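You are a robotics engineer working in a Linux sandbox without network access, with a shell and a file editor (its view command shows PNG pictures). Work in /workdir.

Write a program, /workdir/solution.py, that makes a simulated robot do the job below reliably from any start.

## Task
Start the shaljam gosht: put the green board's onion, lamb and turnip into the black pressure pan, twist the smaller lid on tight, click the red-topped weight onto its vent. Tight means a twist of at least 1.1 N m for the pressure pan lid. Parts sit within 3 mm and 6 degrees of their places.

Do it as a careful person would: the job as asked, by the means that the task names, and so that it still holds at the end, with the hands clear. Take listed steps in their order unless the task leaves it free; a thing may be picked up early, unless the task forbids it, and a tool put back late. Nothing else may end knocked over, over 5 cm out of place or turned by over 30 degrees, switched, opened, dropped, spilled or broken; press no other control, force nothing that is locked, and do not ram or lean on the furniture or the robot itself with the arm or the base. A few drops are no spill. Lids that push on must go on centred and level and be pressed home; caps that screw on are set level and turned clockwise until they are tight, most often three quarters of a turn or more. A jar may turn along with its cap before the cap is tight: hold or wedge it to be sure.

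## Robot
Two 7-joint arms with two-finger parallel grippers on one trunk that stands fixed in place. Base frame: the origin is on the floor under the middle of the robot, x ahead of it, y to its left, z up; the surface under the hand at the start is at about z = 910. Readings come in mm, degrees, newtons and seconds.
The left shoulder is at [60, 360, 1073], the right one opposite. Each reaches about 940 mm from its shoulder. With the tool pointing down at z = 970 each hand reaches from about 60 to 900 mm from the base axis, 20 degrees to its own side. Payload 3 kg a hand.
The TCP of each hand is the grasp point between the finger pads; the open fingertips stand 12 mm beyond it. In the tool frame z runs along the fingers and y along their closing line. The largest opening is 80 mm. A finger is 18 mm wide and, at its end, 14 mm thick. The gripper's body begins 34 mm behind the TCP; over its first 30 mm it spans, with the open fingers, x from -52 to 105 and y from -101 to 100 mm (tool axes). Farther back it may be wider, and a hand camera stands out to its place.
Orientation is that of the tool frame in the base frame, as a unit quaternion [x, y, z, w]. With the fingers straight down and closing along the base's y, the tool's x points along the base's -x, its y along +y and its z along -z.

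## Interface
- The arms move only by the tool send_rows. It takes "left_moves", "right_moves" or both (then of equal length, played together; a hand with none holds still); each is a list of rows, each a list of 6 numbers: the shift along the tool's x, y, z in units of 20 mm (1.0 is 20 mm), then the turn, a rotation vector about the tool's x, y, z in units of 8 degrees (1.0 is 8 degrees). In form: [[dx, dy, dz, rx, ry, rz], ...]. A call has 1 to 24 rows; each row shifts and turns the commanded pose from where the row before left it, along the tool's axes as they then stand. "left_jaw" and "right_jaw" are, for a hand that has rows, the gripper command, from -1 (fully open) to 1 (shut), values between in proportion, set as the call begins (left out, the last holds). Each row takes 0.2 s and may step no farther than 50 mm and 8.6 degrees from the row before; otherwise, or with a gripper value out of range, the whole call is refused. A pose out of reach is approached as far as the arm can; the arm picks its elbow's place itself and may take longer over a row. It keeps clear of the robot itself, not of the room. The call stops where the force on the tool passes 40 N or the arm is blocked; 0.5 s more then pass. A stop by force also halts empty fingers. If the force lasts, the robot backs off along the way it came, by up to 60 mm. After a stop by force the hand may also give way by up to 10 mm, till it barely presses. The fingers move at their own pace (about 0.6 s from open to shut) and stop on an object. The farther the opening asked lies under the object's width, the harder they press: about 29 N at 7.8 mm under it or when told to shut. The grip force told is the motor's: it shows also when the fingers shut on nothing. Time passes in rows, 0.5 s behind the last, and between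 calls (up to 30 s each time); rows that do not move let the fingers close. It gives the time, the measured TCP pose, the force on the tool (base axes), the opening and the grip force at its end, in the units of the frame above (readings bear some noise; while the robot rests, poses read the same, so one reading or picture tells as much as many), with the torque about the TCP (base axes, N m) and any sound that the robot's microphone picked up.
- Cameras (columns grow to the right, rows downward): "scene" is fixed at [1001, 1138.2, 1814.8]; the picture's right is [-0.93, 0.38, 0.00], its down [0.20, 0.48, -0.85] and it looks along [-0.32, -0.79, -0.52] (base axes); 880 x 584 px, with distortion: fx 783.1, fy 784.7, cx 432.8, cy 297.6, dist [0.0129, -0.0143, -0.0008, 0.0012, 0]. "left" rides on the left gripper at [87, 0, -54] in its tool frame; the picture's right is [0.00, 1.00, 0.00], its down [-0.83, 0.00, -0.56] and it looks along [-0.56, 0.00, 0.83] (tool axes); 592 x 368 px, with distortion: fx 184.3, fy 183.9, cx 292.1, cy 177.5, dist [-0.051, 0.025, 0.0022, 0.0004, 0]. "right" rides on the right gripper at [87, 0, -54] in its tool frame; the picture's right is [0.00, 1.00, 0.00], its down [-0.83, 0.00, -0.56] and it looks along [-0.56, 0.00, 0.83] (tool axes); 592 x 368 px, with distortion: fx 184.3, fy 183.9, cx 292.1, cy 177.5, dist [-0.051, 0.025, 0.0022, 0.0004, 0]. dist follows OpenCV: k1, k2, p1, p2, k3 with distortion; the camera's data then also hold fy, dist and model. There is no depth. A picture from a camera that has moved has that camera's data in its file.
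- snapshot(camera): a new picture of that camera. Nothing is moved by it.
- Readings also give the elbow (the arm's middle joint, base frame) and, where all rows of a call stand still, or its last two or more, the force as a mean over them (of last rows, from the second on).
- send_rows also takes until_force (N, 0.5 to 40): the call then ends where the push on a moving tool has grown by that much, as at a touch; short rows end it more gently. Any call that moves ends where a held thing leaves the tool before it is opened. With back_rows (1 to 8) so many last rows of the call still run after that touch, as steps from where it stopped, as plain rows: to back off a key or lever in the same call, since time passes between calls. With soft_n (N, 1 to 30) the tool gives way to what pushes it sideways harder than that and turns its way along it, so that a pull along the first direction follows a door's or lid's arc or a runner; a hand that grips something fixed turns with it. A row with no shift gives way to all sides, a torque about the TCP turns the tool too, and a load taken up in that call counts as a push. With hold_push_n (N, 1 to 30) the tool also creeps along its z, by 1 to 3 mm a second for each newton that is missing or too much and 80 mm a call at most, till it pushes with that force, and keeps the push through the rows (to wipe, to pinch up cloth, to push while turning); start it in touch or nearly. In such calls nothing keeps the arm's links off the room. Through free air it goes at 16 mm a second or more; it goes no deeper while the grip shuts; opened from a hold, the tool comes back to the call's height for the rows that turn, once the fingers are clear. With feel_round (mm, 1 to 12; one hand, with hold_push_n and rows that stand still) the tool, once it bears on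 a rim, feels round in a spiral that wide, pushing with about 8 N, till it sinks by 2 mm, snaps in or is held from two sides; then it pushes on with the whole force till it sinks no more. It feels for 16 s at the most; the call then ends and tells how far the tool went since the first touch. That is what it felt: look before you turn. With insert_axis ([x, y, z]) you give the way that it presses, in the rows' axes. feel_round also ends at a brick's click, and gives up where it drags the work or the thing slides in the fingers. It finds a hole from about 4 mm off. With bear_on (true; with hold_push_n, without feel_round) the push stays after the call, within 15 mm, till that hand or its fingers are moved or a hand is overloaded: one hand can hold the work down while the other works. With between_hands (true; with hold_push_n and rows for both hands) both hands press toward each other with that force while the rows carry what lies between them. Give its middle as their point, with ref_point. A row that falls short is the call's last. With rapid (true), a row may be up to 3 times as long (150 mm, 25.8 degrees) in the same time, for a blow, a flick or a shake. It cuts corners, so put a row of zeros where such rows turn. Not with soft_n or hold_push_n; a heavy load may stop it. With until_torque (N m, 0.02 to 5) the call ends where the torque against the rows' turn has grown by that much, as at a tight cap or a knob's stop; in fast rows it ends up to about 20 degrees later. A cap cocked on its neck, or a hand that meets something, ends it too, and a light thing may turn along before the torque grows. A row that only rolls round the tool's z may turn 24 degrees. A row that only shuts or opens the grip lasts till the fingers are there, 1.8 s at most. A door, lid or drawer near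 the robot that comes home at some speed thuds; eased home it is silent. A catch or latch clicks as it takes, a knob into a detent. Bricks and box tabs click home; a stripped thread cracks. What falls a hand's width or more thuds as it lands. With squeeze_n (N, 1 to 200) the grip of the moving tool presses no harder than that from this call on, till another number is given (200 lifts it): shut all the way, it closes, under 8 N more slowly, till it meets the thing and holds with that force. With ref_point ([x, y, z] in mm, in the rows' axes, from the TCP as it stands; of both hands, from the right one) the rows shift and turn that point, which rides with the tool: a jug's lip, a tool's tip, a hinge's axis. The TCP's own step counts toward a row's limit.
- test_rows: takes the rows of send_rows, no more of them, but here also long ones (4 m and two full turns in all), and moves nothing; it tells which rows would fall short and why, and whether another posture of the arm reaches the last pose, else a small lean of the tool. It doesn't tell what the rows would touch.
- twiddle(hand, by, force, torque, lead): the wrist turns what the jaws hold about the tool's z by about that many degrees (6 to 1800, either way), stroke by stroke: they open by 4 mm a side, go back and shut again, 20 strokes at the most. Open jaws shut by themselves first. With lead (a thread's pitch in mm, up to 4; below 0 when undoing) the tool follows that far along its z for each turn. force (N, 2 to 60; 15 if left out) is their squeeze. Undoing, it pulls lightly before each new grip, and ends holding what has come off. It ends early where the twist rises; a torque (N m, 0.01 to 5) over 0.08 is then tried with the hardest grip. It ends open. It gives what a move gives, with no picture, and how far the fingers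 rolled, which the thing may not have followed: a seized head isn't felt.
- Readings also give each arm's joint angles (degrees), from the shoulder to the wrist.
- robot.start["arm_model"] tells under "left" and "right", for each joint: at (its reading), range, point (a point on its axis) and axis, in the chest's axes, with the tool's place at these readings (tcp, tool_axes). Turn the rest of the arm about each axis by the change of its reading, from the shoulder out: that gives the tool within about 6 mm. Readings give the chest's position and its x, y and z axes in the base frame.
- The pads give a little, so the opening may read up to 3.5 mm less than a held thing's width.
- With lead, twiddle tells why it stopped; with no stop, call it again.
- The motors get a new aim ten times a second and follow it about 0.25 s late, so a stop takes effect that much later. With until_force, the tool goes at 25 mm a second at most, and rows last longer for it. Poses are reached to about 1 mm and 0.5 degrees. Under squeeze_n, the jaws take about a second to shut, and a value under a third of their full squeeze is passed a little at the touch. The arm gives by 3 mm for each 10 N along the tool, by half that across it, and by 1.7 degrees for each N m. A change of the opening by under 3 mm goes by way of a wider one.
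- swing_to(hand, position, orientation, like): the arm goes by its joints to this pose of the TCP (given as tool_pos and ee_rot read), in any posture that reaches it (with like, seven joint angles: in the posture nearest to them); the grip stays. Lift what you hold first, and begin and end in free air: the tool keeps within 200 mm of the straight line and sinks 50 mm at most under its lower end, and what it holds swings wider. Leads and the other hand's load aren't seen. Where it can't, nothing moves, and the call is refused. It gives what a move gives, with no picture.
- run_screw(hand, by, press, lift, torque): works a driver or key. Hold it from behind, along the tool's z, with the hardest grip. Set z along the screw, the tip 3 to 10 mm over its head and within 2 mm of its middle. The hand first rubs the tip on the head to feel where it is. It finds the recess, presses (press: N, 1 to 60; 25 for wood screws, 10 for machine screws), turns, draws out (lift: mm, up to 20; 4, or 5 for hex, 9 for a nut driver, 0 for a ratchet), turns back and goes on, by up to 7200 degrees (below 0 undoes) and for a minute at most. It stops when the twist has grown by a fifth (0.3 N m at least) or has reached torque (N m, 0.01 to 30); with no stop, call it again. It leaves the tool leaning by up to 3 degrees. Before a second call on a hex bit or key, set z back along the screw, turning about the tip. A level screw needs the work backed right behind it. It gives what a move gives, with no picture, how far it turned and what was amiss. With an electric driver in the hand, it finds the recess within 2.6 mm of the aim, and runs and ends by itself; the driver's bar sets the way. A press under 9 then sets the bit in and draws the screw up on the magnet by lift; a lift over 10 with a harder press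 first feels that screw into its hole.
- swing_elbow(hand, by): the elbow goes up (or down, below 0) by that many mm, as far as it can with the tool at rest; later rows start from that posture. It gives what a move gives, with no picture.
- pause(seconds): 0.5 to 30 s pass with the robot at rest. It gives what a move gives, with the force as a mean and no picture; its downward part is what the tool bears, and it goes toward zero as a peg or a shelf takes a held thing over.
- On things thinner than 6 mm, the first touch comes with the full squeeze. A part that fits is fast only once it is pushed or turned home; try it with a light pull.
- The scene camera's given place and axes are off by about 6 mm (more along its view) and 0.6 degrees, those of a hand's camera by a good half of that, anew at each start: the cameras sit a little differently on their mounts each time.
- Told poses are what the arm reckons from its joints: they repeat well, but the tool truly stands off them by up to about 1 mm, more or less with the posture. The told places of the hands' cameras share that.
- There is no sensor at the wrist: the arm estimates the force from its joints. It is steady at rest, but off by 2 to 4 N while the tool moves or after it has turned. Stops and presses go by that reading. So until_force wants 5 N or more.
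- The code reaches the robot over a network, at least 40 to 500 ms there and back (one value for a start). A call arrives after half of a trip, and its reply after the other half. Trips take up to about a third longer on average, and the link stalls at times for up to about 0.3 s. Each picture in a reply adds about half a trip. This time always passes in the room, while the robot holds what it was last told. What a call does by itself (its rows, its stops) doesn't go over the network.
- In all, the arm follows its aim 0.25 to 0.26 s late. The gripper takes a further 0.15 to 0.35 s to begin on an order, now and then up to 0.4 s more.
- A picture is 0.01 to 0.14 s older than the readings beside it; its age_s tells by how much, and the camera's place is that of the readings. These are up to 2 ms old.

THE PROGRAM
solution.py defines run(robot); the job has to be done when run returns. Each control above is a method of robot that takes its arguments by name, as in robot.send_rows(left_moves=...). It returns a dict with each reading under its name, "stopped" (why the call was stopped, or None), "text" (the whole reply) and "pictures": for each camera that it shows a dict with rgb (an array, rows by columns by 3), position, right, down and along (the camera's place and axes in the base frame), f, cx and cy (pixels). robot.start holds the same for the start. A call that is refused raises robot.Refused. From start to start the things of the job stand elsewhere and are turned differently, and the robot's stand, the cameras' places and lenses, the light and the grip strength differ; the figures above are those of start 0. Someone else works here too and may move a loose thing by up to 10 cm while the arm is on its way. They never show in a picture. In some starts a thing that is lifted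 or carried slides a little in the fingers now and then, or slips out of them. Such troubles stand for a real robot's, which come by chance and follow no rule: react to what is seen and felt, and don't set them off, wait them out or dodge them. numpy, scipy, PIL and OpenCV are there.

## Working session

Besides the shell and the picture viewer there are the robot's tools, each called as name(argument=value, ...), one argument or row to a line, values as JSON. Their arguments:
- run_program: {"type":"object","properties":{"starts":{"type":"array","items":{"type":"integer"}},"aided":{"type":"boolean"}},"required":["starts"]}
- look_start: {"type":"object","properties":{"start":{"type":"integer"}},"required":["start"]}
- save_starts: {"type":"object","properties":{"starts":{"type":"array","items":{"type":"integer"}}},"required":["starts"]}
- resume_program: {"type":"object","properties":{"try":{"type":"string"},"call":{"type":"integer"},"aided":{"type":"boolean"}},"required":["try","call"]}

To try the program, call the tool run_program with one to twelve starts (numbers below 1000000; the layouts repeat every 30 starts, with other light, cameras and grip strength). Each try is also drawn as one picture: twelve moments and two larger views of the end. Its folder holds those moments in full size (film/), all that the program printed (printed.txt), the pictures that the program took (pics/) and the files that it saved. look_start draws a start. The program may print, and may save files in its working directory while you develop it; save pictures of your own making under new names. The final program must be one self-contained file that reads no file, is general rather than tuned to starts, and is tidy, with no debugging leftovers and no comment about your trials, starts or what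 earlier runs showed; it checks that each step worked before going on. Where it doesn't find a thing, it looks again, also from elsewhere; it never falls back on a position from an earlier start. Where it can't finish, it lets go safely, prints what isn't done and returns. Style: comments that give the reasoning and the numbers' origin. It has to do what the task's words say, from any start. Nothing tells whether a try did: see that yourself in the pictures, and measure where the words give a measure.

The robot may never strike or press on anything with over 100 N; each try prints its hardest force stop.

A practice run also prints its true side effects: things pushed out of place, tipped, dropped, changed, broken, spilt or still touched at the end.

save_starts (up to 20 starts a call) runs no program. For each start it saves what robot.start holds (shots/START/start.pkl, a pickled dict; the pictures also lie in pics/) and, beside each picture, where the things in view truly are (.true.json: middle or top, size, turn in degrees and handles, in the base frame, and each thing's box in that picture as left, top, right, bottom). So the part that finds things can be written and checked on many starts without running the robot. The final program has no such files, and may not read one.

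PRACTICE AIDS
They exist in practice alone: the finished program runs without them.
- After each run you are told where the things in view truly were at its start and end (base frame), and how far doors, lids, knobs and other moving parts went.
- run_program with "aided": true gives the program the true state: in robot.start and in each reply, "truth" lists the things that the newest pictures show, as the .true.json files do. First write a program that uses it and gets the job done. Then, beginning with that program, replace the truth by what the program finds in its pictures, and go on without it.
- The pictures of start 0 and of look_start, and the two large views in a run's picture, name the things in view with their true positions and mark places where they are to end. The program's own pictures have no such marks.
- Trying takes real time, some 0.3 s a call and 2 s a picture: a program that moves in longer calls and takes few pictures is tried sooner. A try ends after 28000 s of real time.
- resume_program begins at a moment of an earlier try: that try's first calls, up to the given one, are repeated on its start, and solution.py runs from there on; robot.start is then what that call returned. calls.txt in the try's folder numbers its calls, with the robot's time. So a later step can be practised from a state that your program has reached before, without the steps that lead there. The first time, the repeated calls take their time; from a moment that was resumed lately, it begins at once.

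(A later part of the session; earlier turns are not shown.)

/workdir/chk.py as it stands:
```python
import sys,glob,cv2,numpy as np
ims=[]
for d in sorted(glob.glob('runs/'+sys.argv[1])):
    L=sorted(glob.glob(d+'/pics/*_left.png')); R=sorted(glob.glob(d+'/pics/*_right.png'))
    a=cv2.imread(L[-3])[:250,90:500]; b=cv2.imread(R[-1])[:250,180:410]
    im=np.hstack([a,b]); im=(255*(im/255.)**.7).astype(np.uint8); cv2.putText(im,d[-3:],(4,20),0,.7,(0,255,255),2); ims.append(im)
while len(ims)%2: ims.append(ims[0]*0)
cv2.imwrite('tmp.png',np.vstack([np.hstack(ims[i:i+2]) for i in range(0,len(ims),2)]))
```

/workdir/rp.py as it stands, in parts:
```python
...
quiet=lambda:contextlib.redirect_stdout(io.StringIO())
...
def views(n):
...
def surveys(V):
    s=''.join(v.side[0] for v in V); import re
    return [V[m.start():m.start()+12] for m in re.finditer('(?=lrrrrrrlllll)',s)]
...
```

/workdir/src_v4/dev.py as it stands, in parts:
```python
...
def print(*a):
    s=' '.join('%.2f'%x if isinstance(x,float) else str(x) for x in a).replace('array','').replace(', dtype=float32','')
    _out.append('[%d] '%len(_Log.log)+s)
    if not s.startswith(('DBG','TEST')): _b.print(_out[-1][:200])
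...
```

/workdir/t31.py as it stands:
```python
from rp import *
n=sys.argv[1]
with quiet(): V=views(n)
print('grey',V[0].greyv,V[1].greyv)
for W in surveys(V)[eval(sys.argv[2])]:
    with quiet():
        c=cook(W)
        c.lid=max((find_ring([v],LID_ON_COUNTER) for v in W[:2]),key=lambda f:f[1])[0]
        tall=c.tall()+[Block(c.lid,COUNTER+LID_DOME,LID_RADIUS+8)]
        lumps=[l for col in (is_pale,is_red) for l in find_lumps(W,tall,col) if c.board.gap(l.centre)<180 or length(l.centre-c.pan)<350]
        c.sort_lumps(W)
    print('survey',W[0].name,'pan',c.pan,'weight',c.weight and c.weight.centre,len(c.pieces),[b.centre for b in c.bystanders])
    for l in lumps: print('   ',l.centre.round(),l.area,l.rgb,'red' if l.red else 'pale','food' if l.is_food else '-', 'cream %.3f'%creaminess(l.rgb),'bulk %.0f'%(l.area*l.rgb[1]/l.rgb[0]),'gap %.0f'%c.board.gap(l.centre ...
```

View /workdir/tmp.png

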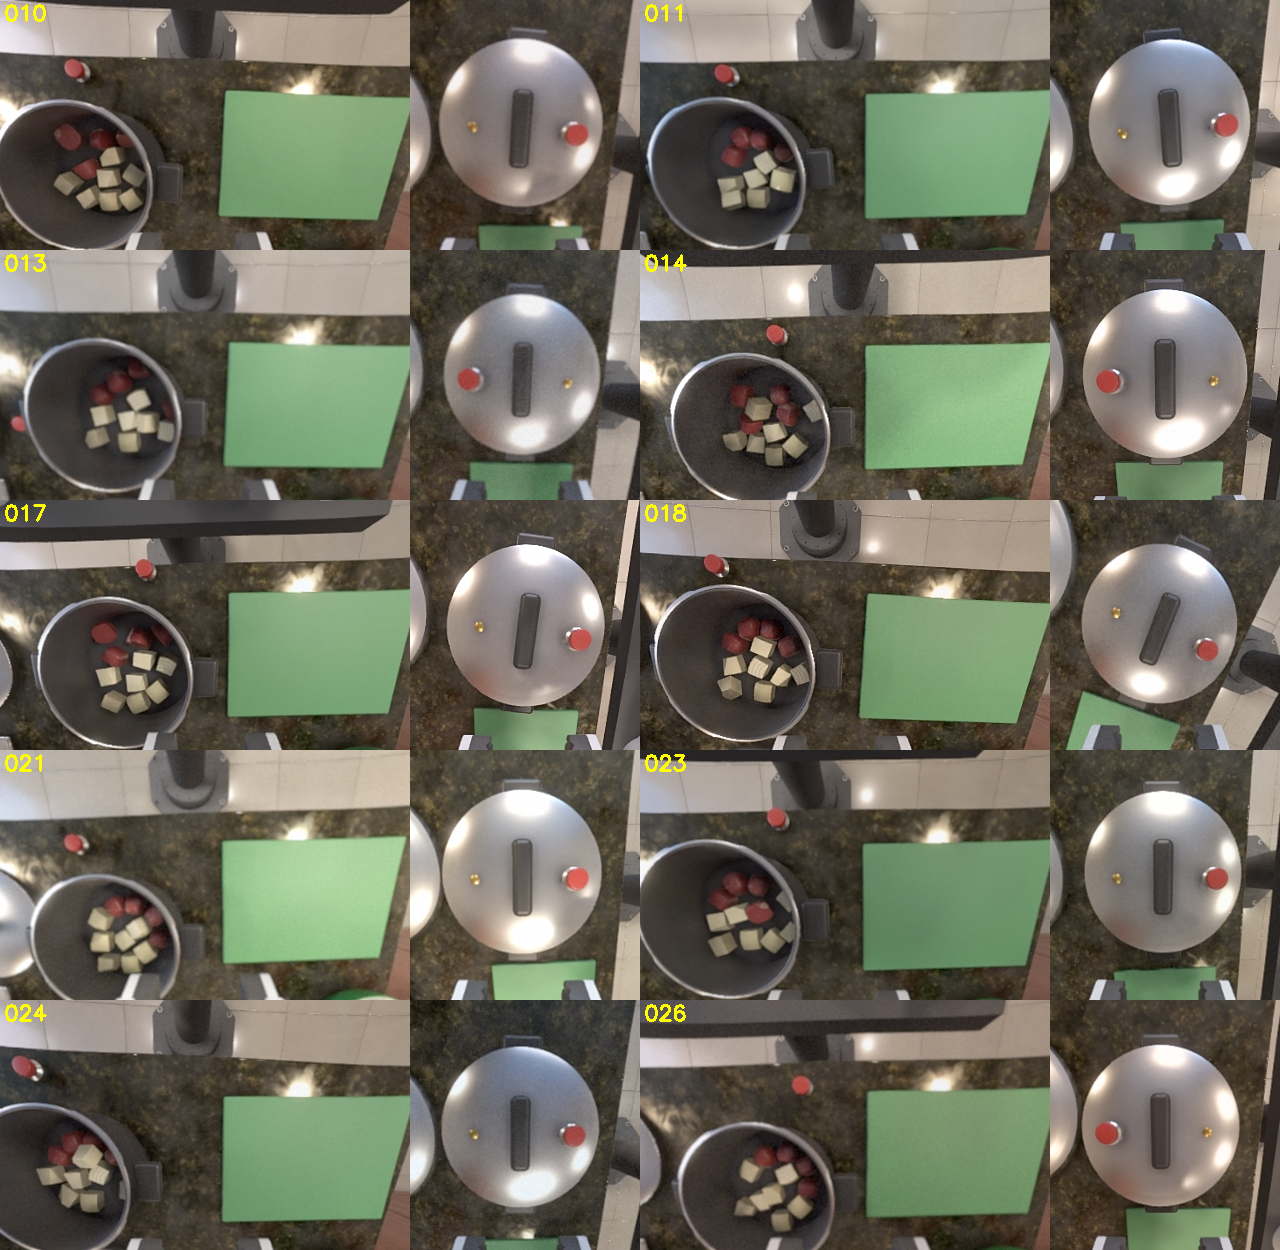

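run_program(
  starts=[72019,72020,72021,72022,72023,72024,72025,72026,72027,72029],
)

```text
start 72019: the program ran to its end; ended at 585 s after 284 calls; force stops 0; side effects: none; picture: runs/032_start72019/film.png
truly, at the start (base frame, mm): black pressure pan middle [600.0, -25.0, 958.0], turned -90.0 degrees; onion wedge middle [533.0, 336.0, 932.0], turned -87.0 degrees; onion wedge middle [483.0, 299.0, 929.0], turned 53.0 degrees; onion wedge middle [528.0, 104.0, 924.0], turned 102.0 degrees; lamb morsel middle [574.0, 388.0, 932.0], turned 146.0 degrees; lamb morsel middle [475.0, 222.0, 923.0], turned 80.0 degrees; lamb morsel middle [479.0, 357.0, 929.0], turned 166.0 degrees; lamb morsel middle [595.0, 171.0, 932.0], turned -85.0 degrees; turnip cube middle [657.0, 369.0, 931.0], turned -102.0 degrees; turnip cube middle [657.0, 303.0, 931.0], turned -97.0 degrees; turnip cube middle [657.0, 237.0, 930.0], turned -82.0 degrees; turnip cube middle [673.0, 140.0, 931.0], turned 25.0 degrees; pressure pan lid middle [587.0, -329.0, 937.0], turned -168.0 degrees; vent weight middle [555.0, -180.0, 926.0], turned 79.0 degrees; green prep board middle [595.0, 270.0, 914.0], turned -90.0 degrees; onion end middle [784.0, 355.0, 929.0], turned 29.0 degrees
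truly, at the end (base frame, mm): black pressure pan middle [596.0, -24.0, 958.0], turned -91.0 degrees; onion wedge middle [579.0, -52.0, 929.0], turned 54.0 degrees; lamb morsel middle [549.0, -9.0, 928.0], turned 168.0 degrees; lamb morsel middle [550.0, -40.0, 928.0], turned -158.0 degrees; turnip cube middle [658.0, -57.0, 928.0], turned -31.0 degrees; turnip cube middle [628.0, -78.0, 929.0], turned -38.0 degrees; turnip cube middle [609.0, -23.0, 926.0], turned -80.0 degrees; turnip cube middle [578.0, -19.0, 928.0], turned -68.0 degrees; pressure pan lid middle [596.0, -24.0, 1020.0], turned -91.0 degrees; vent weight middle [651.0, -25.0, 1037.0], turned 80.0 degrees; green prep board middle [595.0, 270.0, 914.0], turned -90.0 degrees; oven mode dial middle [443.0, -480.0, 816.0], turned to 0.0 degrees (shut 0.0, open 270.0); back left knob middle [760.0, -460.0, 930.0], turned to 0.0 degrees (shut 0.0, open 240.0); front left knob middle [760.0, -350.0, 930.0], turned to 0.0 degrees (shut 0.0, open 240.0); onion end middle [784.0, 355.0, 929.0], turned 29.0 degrees; scrap bowl middle [805.0, 355.0, 944.0], turned -90.0 degrees
truly, parts that move: front left knob turns from 0 (shut) to 240 (open) degrees: 0 at the start, 0 to 0 on the way, 0 at the end; whistle weight slides from 0 (shut) to 6 (open) mm: -0 at the start, -0 to -0 on the way, -0 at the end; back left knob turns from 0 (shut) to 240 (open) degrees: 0 at the start, 0 to 0 on the way, 0 at the end; oven mode dial turns from 0 (shut) to 270 (open) degrees: 0 at the start, 0 to 0 on the way, 0 at the end; top pan unit pan drawer slides from 0 (shut) to 475 (open) mm: 0 at the start, 0 to 0 on the way, 0 at the end
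11 pieces were let go in the pan, and none shows outside it.
The lid is tight: it took a twist of 2.1 N m.
The weight is on its vent.

start 72020: the program ran to its end; ended at 556 s after 281 calls; force stops 0; side effects: none; picture: runs/032_start72020/film.png
truly, at the start (base frame, mm): black pressure pan middle [505.0, -46.0, 958.0], turned -91.0 degrees; onion wedge middle [408.0, 164.0, 932.0], turned 175.0 degrees; onion wedge middle [512.0, 246.0, 932.0], turned -103.0 degrees; onion wedge middle [375.0, 47.0, 923.0], turned -99.0 degrees; lamb morsel middle [431.0, 311.0, 932.0], turned 45.0 degrees; lamb morsel middle [392.0, 237.0, 928.0], turned 49.0 degrees; lamb morsel middle [419.0, 395.0, 933.0], turned -149.0 degrees; lamb morsel middle [507.0, 174.0, 932.0], turned -87.0 degrees; turnip cube middle [618.0, 128.0, 927.0], turned 77.0 degrees; turnip cube middle [572.0, 304.0, 931.0], turned -98.0 degrees; turnip cube middle [570.0, 239.0, 930.0], turned -83.0 degrees; turnip cube middle [497.0, 395.0, 931.0], turned 153.0 degrees; pressure pan lid middle [488.0, -350.0, 937.0], turned -105.0 degrees; vent weight middle [372.0, -13.0, 926.0], turned -154.0 degrees; green prep board middle [509.0, 273.0, 914.0], turned -91.0 degrees; onion end middle [684.0, 355.0, 929.0], turned 29.0 degrees
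truly, at the end (base frame, mm): black pressure pan middle [504.0, -44.0, 958.0], turned -92.0 degrees; lamb morsel middle [458.0, -59.0, 928.0], turned 18.0 degrees; lamb morsel middle [457.0, -26.0, 929.0], turned 157.0 degrees; lamb morsel middle [479.0, -86.0, 928.0], turned -116.0 degrees; turnip cube middle [486.0, -48.0, 927.0], turned -176.0 degrees; turnip cube middle [521.0, -44.0, 927.0], turned -97.0 degrees; turnip cube middle [541.0, -74.0, 926.0], turned -143.0 degrees; turnip cube middle [511.0, -92.0, 927.0], turned 99.0 degrees; pressure pan lid middle [504.0, -44.0, 1020.0], turned -92.0 degrees; vent weight middle [559.0, -46.0, 1037.0], turned -153.0 degrees; green prep board middle [509.0, 273.0, 914.0], turned -91.0 degrees; back left knob middle [660.0, -460.0, 930.0], turned to 0.0 degrees (shut 0.0, open 240.0); front left knob middle [660.0, -350.0, 930.0], turned to 0.0 degrees (shut 0.0, open 240.0); onion end middle [684.0, 355.0, 929.0], turned 29.0 degrees; scrap bowl middle [705.0, 355.0, 944.0], turned -90.0 degrees; onion end middle [705.0, 378.0, 930.0], turned -11.0 degrees
truly, parts that move: front left knob turns from 0 (shut) to 240 (open) degrees: 0 at the start, 0 to 0 on the way, 0 at the end; whistle weight slides from 0 (shut) to 6 (open) mm: -0 at the start, -0 to -0 on the way, -0 at the end; back left knob turns from 0 (shut) to 240 (open) degrees: 0 at the start, 0 to 0 on the way, 0 at the end; top pan unit pan drawer slides from 0 (shut) to 475 (open) mm: 0 at the start, 0 to 0 on the way, 0 at the end
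11 pieces were let go in the pan, and none shows outside it.
The lid is tight: it took a twist of 1.8 N m.
The weight is on its vent.

start 72021: the program ran to its end; ended at 529 s after 286 calls; force stops 0; side effects: none; picture: runs/032_start72021/film.png
truly, at the start (base frame, mm): black pressure pan middle [605.0, -119.0, 958.0], turned -91.0 degrees; onion wedge middle [537.0, 69.0, 932.0], turned -164.0 degrees; onion wedge middle [506.0, 182.0, 932.0], turned -98.0 degrees; onion wedge middle [478.0, 271.0, 927.0], turned 77.0 degrees; lamb morsel middle [595.0, 269.0, 932.0], turned -82.0 degrees; lamb morsel middle [715.0, 125.0, 923.0], turned -90.0 degrees; lamb morsel middle [562.0, 131.0, 933.0], turned -151.0 degrees; lamb morsel middle [595.0, 71.0, 932.0], turned -85.0 degrees; turnip cube middle [675.0, 308.0, 931.0], turned 145.0 degrees; turnip cube middle [657.0, 203.0, 931.0], turned -97.0 degrees; turnip cube middle [657.0, 137.0, 930.0], turned -82.0 degrees; turnip cube middle [657.0, 71.0, 931.0], turned -95.0 degrees; pressure pan lid middle [601.0, -394.0, 937.0], turned -78.0 degrees; vent weight middle [471.0, -197.0, 926.0], turned -66.0 degrees; green prep board middle [595.0, 170.0, 914.0], turned -90.0 degrees; front left knob middle [760.0, -450.0, 930.0], turned to 0.0 degrees (shut 0.0, open 240.0)
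truly, at the end (base frame, mm): black pressure pan middle [605.0, -120.0, 958.0], turned -92.0 degrees; onion wedge middle [576.0, -168.0, 928.0], turned -128.0 degrees; lamb morsel middle [560.0, -104.0, 928.0], turned 170.0 degrees; lamb morsel middle [561.0, -138.0, 928.0], turned -167.0 degrees; turnip cube middle [586.0, -133.0, 928.0], turned 101.0 degrees; turnip cube middle [643.0, -153.0, 927.0], turned -129.0 degrees; turnip cube middle [619.0, -135.0, 928.0], turned -113.0 degrees; turnip cube middle [613.0, -173.0, 927.0], turned -91.0 degrees; pressure pan lid middle [605.0, -120.0, 1020.0], turned -93.0 degrees; vent weight middle [660.0, -122.0, 1037.0], turned -66.0 degrees; green prep board middle [595.0, 170.0, 914.0], turned -90.0 degrees; front left knob middle [760.0, -450.0, 930.0], turned to 0.0 degrees (shut 0.0, open 240.0); oven mode dial middle [443.0, -580.0, 816.0], turned to 0.0 degrees (shut 0.0, open 270.0); back left knob middle [760.0, -560.0, 930.0], turned to 0.0 degrees (shut 0.0, open 240.0)
truly, parts that move: front left knob turns from 0 (shut) to 240 (open) degrees: 0 at the start, 0 to 0 on the way, 0 at the end; whistle weight slides from 0 (shut) to 6 (open) mm: -0 at the start, -0 to -0 on the way, -0 at the end; back left knob turns from 0 (shut) to 240 (open) degrees: 0 at the start, 0 to 0 on the way, 0 at the end; top pan unit pan drawer slides from 0 (shut) to 475 (open) mm: 0 at the start, 0 to 0 on the way, 0 at the end; oven mode dial turns from 0 (shut) to 270 (open) degrees: 0 at the start, 0 to 0 on the way, 0 at the end
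Looking again: a piece is not where it was seen
11 pieces were let go in the pan, and none shows outside it.
The lid is tight: it took a twist of 2.0 N m.
The weight is on its vent.

start 72022: the program ran to its end; ended at 510 s after 279 calls; force stops 0; side effects: none; picture: runs/032_start72022/film.png
truly, at the start (base frame, mm): black pressure pan middle [524.0, -174.0, 958.0], turned -85.0 degrees; onion wedge middle [390.0, 218.0, 927.0], turned -101.0 degrees; onion wedge middle [440.0, 97.0, 932.0], turned 40.0 degrees; onion wedge middle [520.0, 229.0, 932.0], turned -79.0 degrees; lamb morsel middle [376.0, 154.0, 923.0], turned -134.0 degrees; lamb morsel middle [458.0, 217.0, 932.0], turned -86.0 degrees; lamb morsel middle [404.0, 20.0, 933.0], turned -8.0 degrees; lamb morsel middle [496.0, 37.0, 932.0], turned -88.0 degrees; turnip cube middle [577.0, 257.0, 931.0], turned 38.0 degrees; turnip cube middle [565.0, 164.0, 931.0], turned -100.0 degrees; turnip cube middle [562.0, 99.0, 930.0], turned -85.0 degrees; turnip cube middle [558.0, 33.0, 931.0], turned -98.0 degrees; pressure pan lid middle [519.0, -526.0, 937.0], turned -141.0 degrees; vent weight middle [565.0, -353.0, 926.0], turned 65.0 degrees; scrap bowl middle [705.0, 205.0, 944.0], turned -90.0 degrees; onion end middle [684.0, 205.0, 929.0], turned 29.0 degrees
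truly, at the end (base frame, mm): black pressure pan middle [525.0, -173.0, 958.0], turned -86.0 degrees; lamb morsel middle [519.0, -166.0, 925.0], turned -67.0 degrees; lamb morsel middle [482.0, -188.0, 928.0], turned -158.0 degrees; lamb morsel middle [481.0, -156.0, 929.0], turned -12.0 degrees; lamb morsel middle [502.0, -214.0, 928.0], turned -115.0 degrees; turnip cube middle [555.0, -177.0, 928.0], turned -108.0 degrees; turnip cube middle [569.0, -208.0, 926.0], turned -143.0 degrees; turnip cube middle [535.0, -224.0, 927.0], turned -86.0 degrees; pressure pan lid middle [525.0, -173.0, 1020.0], turned -85.0 degrees; vent weight middle [580.0, -169.0, 1037.0], turned 65.0 degrees; front left knob middle [660.0, -500.0, 930.0], turned to 0.0 degrees (shut 0.0, open 240.0); back left knob middle [660.0, -610.0, 930.0], turned to 0.0 degrees (shut 0.0, open 240.0); green prep board middle [501.0, 135.0, 914.0], turned -93.0 degrees; onion end middle [684.0, 205.0, 929.0], turned 29.0 degrees; scrap bowl middle [705.0, 205.0, 944.0], turned -90.0 degrees
truly, parts that move: whistle weight slides from 0 (shut) to 6 (open) mm: -0 at the start, -0 to -0 on the way, -0 at the end; front left knob turns from 0 (shut) to 240 (open) degrees: 0 at the start, 0 to 0 on the way, 0 at the end; back left knob turns from 0 (shut) to 240 (open) degrees: 0 at the start, 0 to 0 on the way, 0 at the end; top pan unit pan drawer slides from 0 (shut) to 475 (open) mm: 0 at the start, 0 to 0 on the way, 0 at the end; warming knob turns from 0 (shut) to 240 (open) degrees: 0 at the start, 0 to 0 on the way, 0 at the end
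11 pieces were let go in the pan, and none shows outside it.
The lid is tight: it took a twist of 1.7 N m.
The weight is on its vent.

start 72023: the program ran to its end; ended at 596 s after 285 calls; force stops 0; side effects: none; picture: runs/032_start72023/film.png
truly, at the start (base frame, mm): black pressure pan middle [658.0, -122.0, 958.0], turned -91.0 degrees; onion wedge middle [648.0, 96.0, 932.0], turned 97.0 degrees; onion wedge middle [644.0, 264.0, 932.0], turned -104.0 degrees; onion wedge middle [519.0, 39.0, 923.0], turned 50.0 degrees; lamb morsel middle [520.0, 265.0, 923.0], turned 12.0 degrees; lamb morsel middle [583.0, 132.0, 932.0], turned -103.0 degrees; lamb morsel middle [761.0, 141.0, 924.0], turned 2.0 degrees; lamb morsel middle [520.0, -60.0, 923.0], turned -26.0 degrees; turnip cube middle [743.0, 310.0, 931.0], turned -47.0 degrees; turnip cube middle [707.0, 202.0, 931.0], turned -97.0 degrees; turnip cube middle [707.0, 137.0, 930.0], turned -82.0 degrees; turnip cube middle [739.0, 75.0, 931.0], turned 47.0 degrees; pressure pan lid middle [650.0, -406.0, 937.0], turned 18.0 degrees; vent weight middle [519.0, -196.0, 926.0], turned 2.0 degrees; green prep board middle [645.0, 170.0, 914.0], turned -90.0 degrees; front left knob middle [810.0, -450.0, 930.0], turned to 0.0 degrees (shut 0.0, open 240.0)
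truly, at the end (base frame, mm): black pressure pan middle [655.0, -121.0, 958.0], turned -91.0 degrees; lamb morsel middle [608.0, -103.0, 928.0], turned -25.0 degrees; lamb morsel middle [610.0, -135.0, 928.0], turned -161.0 degrees; lamb morsel middle [631.0, -163.0, 929.0], turned -104.0 degrees; turnip cube middle [646.0, -100.0, 927.0], turned -44.0 degrees; turnip cube middle [667.0, -176.0, 927.0], turned -158.0 degrees; turnip cube middle [692.0, -162.0, 926.0], turned -62.0 degrees; turnip cube middle [676.0, -121.0, 927.0], turned 21.0 degrees; pressure pan lid middle [655.0, -121.0, 1020.0], turned 88.0 degrees; vent weight middle [600.0, -119.0, 1037.0], turned 2.0 degrees; green prep board middle [645.0, 170.0, 914.0], turned -90.0 degrees; oven mode dial middle [493.0, -580.0, 816.0], turned to 0.0 degrees (shut 0.0, open 270.0); front left knob middle [810.0, -450.0, 930.0], turned to 0.0 degrees (shut 0.0, open 240.0)
truly, parts that move: front left knob turns from 0 (shut) to 240 (open) degrees: 0 at the start, 0 to 0 on the way, 0 at the end; whistle weight slides from 0 (shut) to 6 (open) mm: -0 at the start, -0 to -0 on the way, -0 at the end; back left knob turns from 0 (shut) to 240 (open) degrees: 0 at the start, 0 to 0 on the way, 0 at the end; oven mode dial turns from 0 (shut) to 270 (open) degrees: 0 at the start, 0 to 0 on the way, 0 at the end; top pan unit pan drawer slides from 0 (shut) to 475 (open) mm: 0 at the start, 0 to 0 on the way, 0 at the end
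11 pieces were let go in the pan, and none shows outside it.
The lid is tight: it took a twist of 1.7 N m.
The weight is on its vent.

start 72024: the program ran to its end; ended at 597 s after 283 calls; force stops 1, the hardest at 40 N; side effects: none; picture: runs/032_start72024/film.png
truly, at the start (base frame, mm): black pressure pan middle [623.0, -73.0, 958.0], turned -89.0 degrees; onion wedge middle [689.0, 109.0, 932.0], turned 172.0 degrees; onion wedge middle [496.0, 228.0, 932.0], turned -55.0 degrees; onion wedge middle [595.0, 94.0, 932.0], turned -129.0 degrees; lamb morsel middle [527.0, 314.0, 932.0], turned -52.0 degrees; lamb morsel middle [584.0, 252.0, 932.0], turned -86.0 degrees; lamb morsel middle [474.0, -14.0, 924.0], turned -87.0 degrees; lamb morsel middle [473.0, -96.0, 923.0], turned -11.0 degrees; turnip cube middle [658.0, 348.0, 931.0], turned 8.0 degrees; turnip cube middle [646.0, 254.0, 931.0], turned -94.0 degrees; turnip cube middle [650.0, 189.0, 930.0], turned -79.0 degrees; turnip cube middle [497.0, 85.0, 931.0], turned 147.0 degrees; pressure pan lid middle [616.0, -415.0, 937.0], turned 49.0 degrees; vent weight middle [508.0, -242.0, 926.0], turned -69.0 degrees; green prep board middle [586.0, 218.0, 914.0], turned -87.0 degrees; front left knob middle [760.0, -400.0, 930.0], turned to 0.0 degrees (shut 0.0, open 240.0)
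truly, at the end (base frame, mm): black pressure pan middle [622.0, -73.0, 958.0], turned -88.0 degrees; onion wedge middle [621.0, -72.0, 928.0], turned 141.0 degrees; onion wedge middle [674.0, -74.0, 928.0], turned 2.0 degrees; lamb morsel middle [576.0, -92.0, 928.0], turned 11.0 degrees; lamb morsel middle [599.0, -119.0, 928.0], turned -115.0 degrees; lamb morsel middle [575.0, -59.0, 929.0], turned -108.0 degrees; turnip cube middle [598.0, -56.0, 942.0], turned 27.0 degrees; turnip cube middle [673.0, -114.0, 928.0], turned -161.0 degrees; turnip cube middle [635.0, -100.0, 928.0], turned -76.0 degrees; turnip cube middle [632.0, -126.0, 927.0], turned 103.0 degrees; pressure pan lid middle [622.0, -73.0, 1020.0], turned 91.0 degrees; vent weight middle [567.0, -75.0, 1037.0], turned -69.0 degrees; green prep board middle [586.0, 218.0, 914.0], turned -87.0 degrees; front left knob middle [760.0, -400.0, 930.0], turned to 0.0 degrees (shut 0.0, open 240.0); oven mode dial middle [443.0, -530.0, 816.0], turned to 0.0 degrees (shut 0.0, open 270.0); back left knob middle [760.0, -510.0, 930.0], turned to 0.0 degrees (shut 0.0, open 240.0)
truly, parts that move: front left knob turns from 0 (shut) to 240 (open) degrees: 0 at the start, 0 to 0 on the way, 0 at the end; whistle weight slides from 0 (shut) to 6 (open) mm: -0 at the start, -0 to -0 on the way, -0 at the end; back left knob turns from 0 (shut) to 240 (open) degrees: 0 at the start, 0 to 0 on the way, 0 at the end; oven mode dial turns from 0 (shut) to 270 (open) degrees: 0 at the start, 0 to 0 on the way, 0 at the end; top pan unit pan drawer slides from 0 (shut) to 475 (open) mm: 0 at the start, 0 to 0 on the way, 0 at the end
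11 pieces were let go in the pan, and none shows outside it.
The lid is tight: it took a twist of 1.7 N m.
The weight is on its vent.

start 72025: the program ran to its end; ended at 576 s after 286 calls; force stops 0; side effects: none; picture: runs/032_start72025/film.png
truly, at the start (base frame, mm): black pressure pan middle [550.0, -25.0, 958.0], turned -90.0 degrees; onion wedge middle [415.0, 66.0, 923.0], turned 80.0 degrees; onion wedge middle [427.0, 217.0, 923.0], turned -22.0 degrees; onion wedge middle [495.0, 152.0, 932.0], turned 126.0 degrees; lamb morsel middle [470.0, 388.0, 932.0], turned 81.0 degrees; lamb morsel middle [533.0, 367.0, 932.0], turned 174.0 degrees; lamb morsel middle [418.0, 143.0, 924.0], turned -2.0 degrees; lamb morsel middle [545.0, 171.0, 932.0], turned -85.0 degrees; turnip cube middle [480.0, 271.0, 931.0], turned -100.0 degrees; turnip cube middle [607.0, 303.0, 931.0], turned -97.0 degrees; turnip cube middle [607.0, 237.0, 930.0], turned -82.0 degrees; turnip cube middle [655.0, 126.0, 927.0], turned 44.0 degrees; pressure pan lid middle [516.0, -359.0, 937.0], turned 125.0 degrees; vent weight middle [563.0, -187.0, 926.0], turned -16.0 degrees; green prep board middle [545.0, 270.0, 914.0], turned -90.0 degrees; front left knob middle [710.0, -350.0, 930.0], turned to 0.0 degrees (shut 0.0, open 240.0)
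truly, at the end (base frame, mm): black pressure pan middle [547.0, -24.0, 958.0], turned -91.0 degrees; onion wedge middle [555.0, -20.0, 929.0], turned 74.0 degrees; lamb morsel middle [499.0, -7.0, 928.0], turned -13.0 degrees; lamb morsel middle [502.0, -39.0, 928.0], turned -160.0 degrees; lamb morsel middle [523.0, -64.0, 928.0], turned -114.0 degrees; turnip cube middle [554.0, -78.0, 927.0], turned -164.0 degrees; turnip cube middle [577.0, -20.0, 951.0], turned -99.0 degrees; turnip cube middle [589.0, -72.0, 928.0], turned -106.0 degrees; turnip cube middle [526.0, -7.0, 937.0], turned 134.0 degrees; pressure pan lid middle [547.0, -24.0, 1020.0], turned 89.0 degrees; vent weight middle [492.0, -24.0, 1037.0], turned -42.0 degrees; green prep board middle [545.0, 270.0, 914.0], turned -90.0 degrees; back left knob middle [710.0, -460.0, 930.0], turned to 0.0 degrees (shut 0.0, open 240.0); front left knob middle [710.0, -350.0, 930.0], turned to 0.0 degrees (shut 0.0, open 240.0); onion end middle [734.0, 355.0, 929.0], turned 29.0 degrees; scrap bowl middle [755.0, 355.0, 944.0], turned -90.0 degrees
truly, parts that move: front left knob turns from 0 (shut) to 240 (open) degrees: 0 at the start, 0 to 0 on the way, 0 at the end; whistle weight slides from 0 (shut) to 6 (open) mm: -0 at the start, -0 to -0 on the way, -0 at the end; back left knob turns from 0 (shut) to 240 (open) degrees: 0 at the start, 0 to 0 on the way, 0 at the end; top pan unit pan drawer slides from 0 (shut) to 475 (open) mm: 0 at the start, 0 to 0 on the way, 0 at the end
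11 pieces were let go in the pan, and none shows outside it.
The lid is tight: it took a twist of 1.9 N m.
The weight is on its vent.

start 72026: the program ran to its end; ended at 530 s after 269 calls; force stops 0; side effects: none; picture: runs/032_start72026/film.png
truly, at the start (base frame, mm): black pressure pan middle [500.0, -125.0, 958.0], turned -90.0 degrees; onion wedge middle [390.0, 240.0, 928.0], turned 137.0 degrees; onion wedge middle [634.0, 125.0, 924.0], turned 158.0 degrees; onion wedge middle [596.0, 64.0, 932.0], turned 36.0 degrees; lamb morsel middle [442.0, 144.0, 932.0], turned -24.0 degrees; lamb morsel middle [370.0, 89.0, 923.0], turned -158.0 degrees; lamb morsel middle [540.0, 294.0, 933.0], turned -86.0 degrees; lamb morsel middle [509.0, 59.0, 932.0], turned -84.0 degrees; turnip cube middle [591.0, 272.0, 931.0], turned -88.0 degrees; turnip cube middle [569.0, 191.0, 931.0], turned -96.0 degrees; turnip cube middle [570.0, 126.0, 930.0], turned -81.0 degrees; turnip cube middle [369.0, -48.0, 922.0], turned 83.0 degrees; pressure pan lid middle [500.0, -380.0, 937.0], turned -78.0 degrees; vent weight middle [391.0, -235.0, 926.0], turned -93.0 degrees; scrap bowl middle [705.0, 255.0, 944.0], turned -90.0 degrees; onion end middle [684.0, 255.0, 929.0], turned 29.0 degrees
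truly, at the end (base frame, mm): black pressure pan middle [498.0, -125.0, 958.0], turned -91.0 degrees; onion wedge middle [470.0, -167.0, 928.0], turned 66.0 degrees; onion wedge middle [486.0, -109.0, 929.0], turned 145.0 degrees; lamb morsel middle [449.0, -107.0, 929.0], turned -124.0 degrees; turnip cube middle [514.0, -123.0, 927.0], turned -74.0 degrees; turnip cube middle [538.0, -176.0, 929.0], turned -32.0 degrees; turnip cube middle [515.0, -159.0, 928.0], turned -113.0 degrees; turnip cube middle [446.0, -142.0, 927.0], turned 114.0 degrees; pressure pan lid middle [498.0, -125.0, 1020.0], turned -91.0 degrees; vent weight middle [553.0, -125.0, 1037.0], turned -93.0 degrees; front left knob middle [660.0, -450.0, 930.0], turned to 0.0 degrees (shut 0.0, open 240.0); back left knob middle [660.0, -560.0, 930.0], turned to 0.0 degrees (shut 0.0, open 240.0); green prep board middle [508.0, 158.0, 914.0], turned -89.0 degrees; onion end middle [684.0, 255.0, 929.0], turned 29.0 degrees; scrap bowl middle [705.0, 255.0, 944.0], turned -90.0 degrees; onion end middle [705.0, 231.0, 930.0], turned -90.0 degrees
truly, parts that move: whistle weight slides from 0 (shut) to 6 (open) mm: -0 at the start, -0 to -0 on the way, -0 at the end; front left knob turns from 0 (shut) to 240 (open) degrees: 0 at the start, 0 to 0 on the way, 0 at the end; back left knob turns from 0 (shut) to 240 (open) degrees: 0 at the start, 0 to 0 on the way, 0 at the end; top pan unit pan drawer slides from 0 (shut) to 475 (open) mm: 0 at the start, 0 to 0 on the way, 0 at the end
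11 pieces were let go in the pan, and none shows outside it.
The lid is tight: it took a twist of 1.9 N m.
The weight is on its vent.

start 72027: the program ran to its end; ended at 564 s after 277 calls; force stops 0; side effects: none; picture: runs/032_start72027/film.png
truly, at the start (base frame, mm): black pressure pan middle [463.0, -63.0, 958.0], turned -93.0 degrees; onion wedge middle [410.0, 282.0, 932.0], turned -50.0 degrees; onion wedge middle [507.0, 306.0, 932.0], turned 2.0 degrees; onion wedge middle [395.0, 121.0, 932.0], turned -122.0 degrees; lamb morsel middle [504.0, 118.0, 932.0], turned 149.0 degrees; lamb morsel middle [326.0, 36.0, 923.0], turned 0.0 degrees; lamb morsel middle [563.0, 175.0, 928.0], turned -158.0 degrees; lamb morsel middle [445.0, 121.0, 932.0], turned -85.0 degrees; turnip cube middle [435.0, 172.0, 931.0], turned 56.0 degrees; turnip cube middle [507.0, 253.0, 931.0], turned -97.0 degrees; turnip cube middle [507.0, 187.0, 930.0], turned -82.0 degrees; turnip cube middle [353.0, 198.0, 931.0], turned 5.0 degrees; pressure pan lid middle [440.0, -382.0, 937.0], turned 36.0 degrees; vent weight middle [330.0, -40.0, 926.0], turned -1.0 degrees; scrap bowl middle [655.0, 305.0, 944.0], turned -90.0 degrees; onion end middle [634.0, 305.0, 929.0], turned 29.0 degrees
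truly, at the end (base frame, mm): black pressure pan middle [464.0, -62.0, 958.0], turned -94.0 degrees; onion wedge middle [514.0, -61.0, 928.0], turned -87.0 degrees; lamb morsel middle [442.0, -98.0, 928.0], turned 147.0 degrees; lamb morsel middle [420.0, -43.0, 928.0], turned -24.0 degrees; lamb morsel middle [475.0, -104.0, 929.0], turned 101.0 degrees; lamb morsel middle [420.0, -75.0, 928.0], turned -151.0 degrees; turnip cube middle [478.0, -62.0, 927.0], turned 53.0 degrees; turnip cube middle [454.0, -39.0, 928.0], turned -127.0 degrees; turnip cube middle [510.0, -102.0, 928.0], turned -63.0 degrees; pressure pan lid middle [464.0, -62.0, 1020.0], turned 85.0 degrees; vent weight middle [409.0, -57.0, 1037.0], turned -2.0 degrees; front left knob middle [610.0, -400.0, 930.0], turned to 0.0 degrees (shut 0.0, open 240.0); back left knob middle [610.0, -510.0, 930.0], turned to 0.0 degrees (shut 0.0, open 240.0); onion end middle [634.0, 305.0, 929.0], turned 29.0 degrees; scrap bowl middle [655.0, 305.0, 944.0], turned -90.0 degrees; green prep board middle [445.0, 220.0, 914.0], turned -90.0 degrees
truly, parts that move: whistle weight slides from 0 (shut) to 6 (open) mm: -0 at the start, -0 to -0 on the way, -0 at the end; front left knob turns from 0 (shut) to 240 (open) degrees: 0 at the start, 0 to 0 on the way, 0 at the end; back left knob turns from 0 (shut) to 240 (open) degrees: 0 at the start, 0 to 0 on the way, 0 at the end; top pan unit pan drawer slides from 0 (shut) to 475 (open) mm: 0 at the start, 0 to 0 on the way, 0 at the end
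11 pieces were let go in the pan, and none shows outside it.
The lid is tight: it took a twist of 1.9 N m.
The weight is on its vent.

start 72029: the program ran to its end; ended at 573 s after 281 calls; force stops 0; side effects: none; picture: runs/032_start72029/film.png
truly, at the start (base frame, mm): black pressure pan middle [556.0, -67.0, 958.0], turned -91.0 degrees; onion wedge middle [662.0, 125.0, 923.0], turned 173.0 degrees; onion wedge middle [498.0, 87.0, 932.0], turned -88.0 degrees; onion wedge middle [422.0, 280.0, 923.0], turned -164.0 degrees; lamb morsel middle [540.0, 173.0, 932.0], turned -170.0 degrees; lamb morsel middle [454.0, 358.0, 932.0], turned -65.0 degrees; lamb morsel middle [536.0, 236.0, 933.0], turned 60.0 degrees; lamb morsel middle [545.0, 121.0, 932.0], turned -85.0 degrees; turnip cube middle [602.0, 357.0, 931.0], turned -161.0 degrees; turnip cube middle [607.0, 253.0, 931.0], turned -97.0 degrees; turnip cube middle [424.0, 40.0, 921.0], turned -98.0 degrees; turnip cube middle [419.0, 182.0, 922.0], turned 25.0 degrees; pressure pan lid middle [509.0, -412.0, 937.0], turned -104.0 degrees; vent weight middle [484.0, -241.0, 926.0], turned 9.0 degrees; green prep board middle [545.0, 220.0, 914.0], turned -90.0 degrees; scrap bowl middle [755.0, 305.0, 944.0], turned -90.0 degrees
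truly, at the end (base frame, mm): black pressure pan middle [554.0, -67.0, 958.0], turned -91.0 degrees; onion wedge middle [601.0, -69.0, 928.0], turned 179.0 degrees; lamb morsel middle [506.0, -83.0, 928.0], turned 125.0 degrees; lamb morsel middle [544.0, -19.0, 954.0], turned -67.0 degrees; lamb morsel middle [506.0, -51.0, 929.0], turned -12.0 degrees; lamb morsel middle [529.0, -109.0, 928.0], turned -115.0 degrees; turnip cube middle [569.0, -71.0, 927.0], turned -163.0 degrees; turnip cube middle [533.0, -54.0, 929.0], turned -101.0 degrees; turnip cube middle [591.0, -100.0, 926.0], turned -127.0 degrees; turnip cube middle [561.0, -120.0, 927.0], turned -80.0 degrees; pressure pan lid middle [554.0, -67.0, 1020.0], turned -91.0 degrees; vent weight middle [609.0, -68.0, 1037.0], turned 9.0 degrees; green prep board middle [547.0, 216.0, 914.0], turned -90.0 degrees; front left knob middle [710.0, -400.0, 930.0], turned to 0.0 degrees (shut 0.0, open 240.0); back left knob middle [710.0, -510.0, 930.0], turned to 0.0 degrees (shut 0.0, open 240.0); onion end middle [734.0, 305.0, 929.0], turned 29.0 degrees
truly, parts that move: front left knob turns from 0 (shut) to 240 (open) degrees: 0 at the start, 0 to 0 on the way, 0 at the end; whistle weight slides from 0 (shut) to 6 (open) mm: -0 at the start, -0 to -0 on the way, -0 at the end; back left knob turns from 0 (shut) to 240 (open) degrees: 0 at the start, 0 to 0 on the way, 0 at the end; top pan unit pan drawer slides from 0 (shut) to 475 (open) mm: 0 at the start, 0 to 0 on the way, 0 at the end; oven mode dial turns from 0 (shut) to 270 (open) degrees: 0 at the start, 0 to 0 on the way, 0 at the end
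11 pieces were let go in the pan, and none shows outside it.
The lid is tight: it took a twist of 1.7 N m.
The weight is on its vent.
```

```bash
cd /workdir && python chk.py '032_*'; grep -n -i "stop\|force" runs/032_start72024/calls.txt | head; awk 'NF>4' runs/032_start72024/calls.txt | head; ls runs/032_start72024/pics | grep right.png | tail -9 | tr '\n' ' '; echo; sed -n 232,262p runs/032_start72024/calls.txt | tr '\n' ';'; echo; python t31.py 032_start72021 'slice(0,1)' | grep food | cut -c1-90; cmp solution.py runs/032_start72024/solution.py && echo same
```

```text
257_right.png 260_right.png 268_right.png 274_right.png 305_right.png 307_right.png 312_right.png 316_right.png 325_right.png 
232 486.9 s send_rows;233 488.1 s send_rows;234 488.6 s snapshot;235 491.8 s send_rows;236 493.7 s send_rows;237 499.3 s send_rows;238 501.4 s send_rows;239 502.6 s send_rows;240 503.8 s send_rows;241 509.1 s send_rows;242 512.7 s send_rows;243 514.4 s send_rows;244 516.0 s send_rows;245 517.7 s send_rows;246 519.4 s send_rows;247 521.1 s send_rows;248 522.7 s send_rows;249 524.4 s send_rows;250 526.0 s send_rows;251 527.7 s send_rows;252 529.3 s send_rows;253 531.0 s send_rows;254 532.6 s send_rows;255 534.1 s send_rows;256 536.3 s send_rows;257 538.1 s send_rows;258 539.7 s send_rows;259 541.6 s send_rows;260 545.0 s send_rows;261 549.4 s send_rows;262 553.2 s send_rows;
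    [478. 271.] 1548.0 [1.27 1.25 1.01] pale food cream 0.181 bulk 1526 gap 18
    [506. 180.] 1288.0 [1.6  1.55 1.3 ] pale food cream 0.129 bulk 1248 gap -10
    [539.  69.] 1192.0 [1.52 1.52 1.17] pale food cream 0.237 bulk 1198 gap -39
    [659.  70.] 1120.0 [1.55 1.54 1.27] pale food cream 0.172 bulk 1113 gap -37
    [660. 202.] 1256.0 [1.6  1.55 1.3 ] pale food cream 0.129 bulk 1217 gap -36
    [659. 136.] 1096.0 [1.6  1.55 1.3 ] pale food cream 0.129 bulk 1062 gap -37
    [681. 310.] 1576.0 [1.44 1.44 1.23] pale food cream 0.143 bulk 1571 gap 2
    [ 471. -199.] 364.0 [1.14 0.4  0.37] red food cream -1.735 bulk 129 gap 230
    [562. 131.] 592.0 [1.06 0.49 0.46] red food cream -1.069 bulk 277 gap -66
    [596.  72.] 644.0 [1.06 0.52 0.48] red food cream -0.958 bulk 315 gap -42
    [596. 268.] 628.0 [1.17 0.57 0.53] red food cream -0.963 bulk 307 gap -40
    [716. 123.] 948.0 [0.96 0.45 0.41] red food cream -1.058 bulk 443 gap 20
same
```

View /workdir/tmp.png

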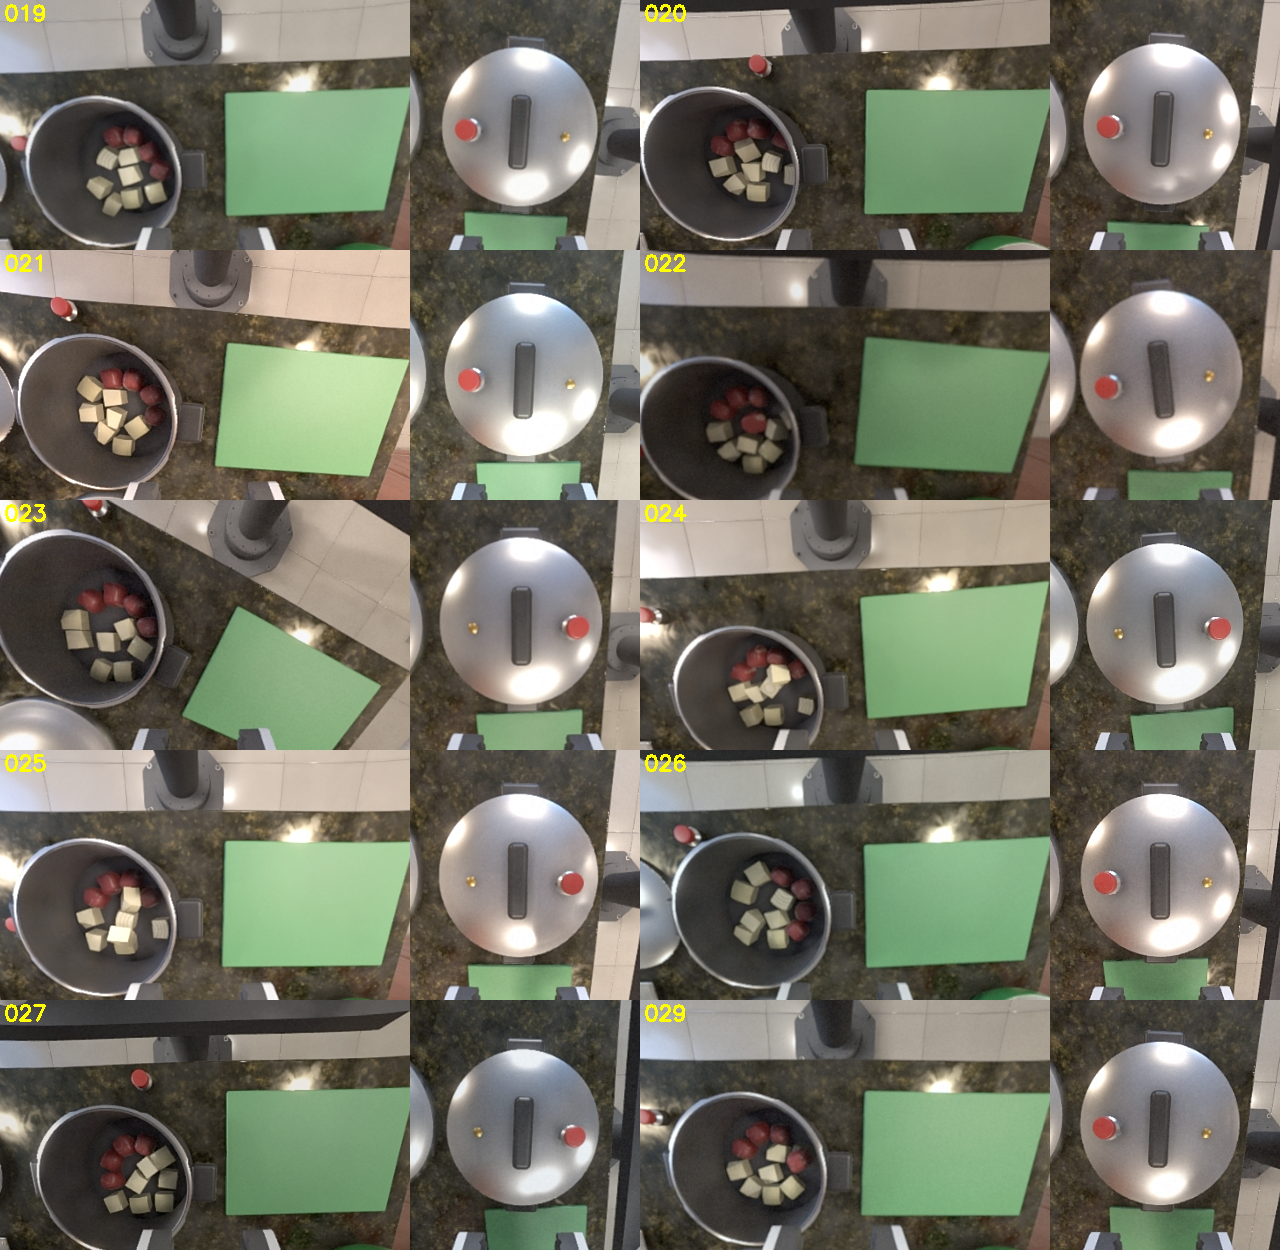

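```bash
cd /workdir && python - <<'E'
from rp import *
with quiet(): V=views('032_start72021')
S=surveys(V); i=V.index(S[1][0]); print(len(S),[(v.name,v.position.round()) for v in V[i-4:i]])
cv2.imwrite('tmp.png',np.hstack([V[k].picture['rgb'][:240,100:500,::-1] for k in (i-4,i-1)]))
E
cmp solution.py solution_v4.py && grep -c "DBG\|open(\|pickle" solution.py
```

```text
2 [('204_left', array([ 681.,  310., 1121.])), ('210_left', array([ 584.,  305., 1036.])), ('216_left', array([ 511., -116., 1100.])), ('222_left', array([ 689.,  319., 1122.]))]
0
```

View /workdir/tmp.png

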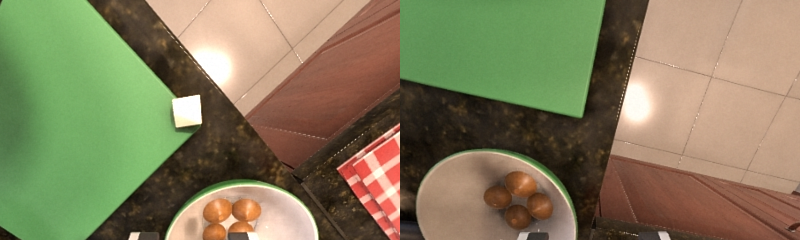

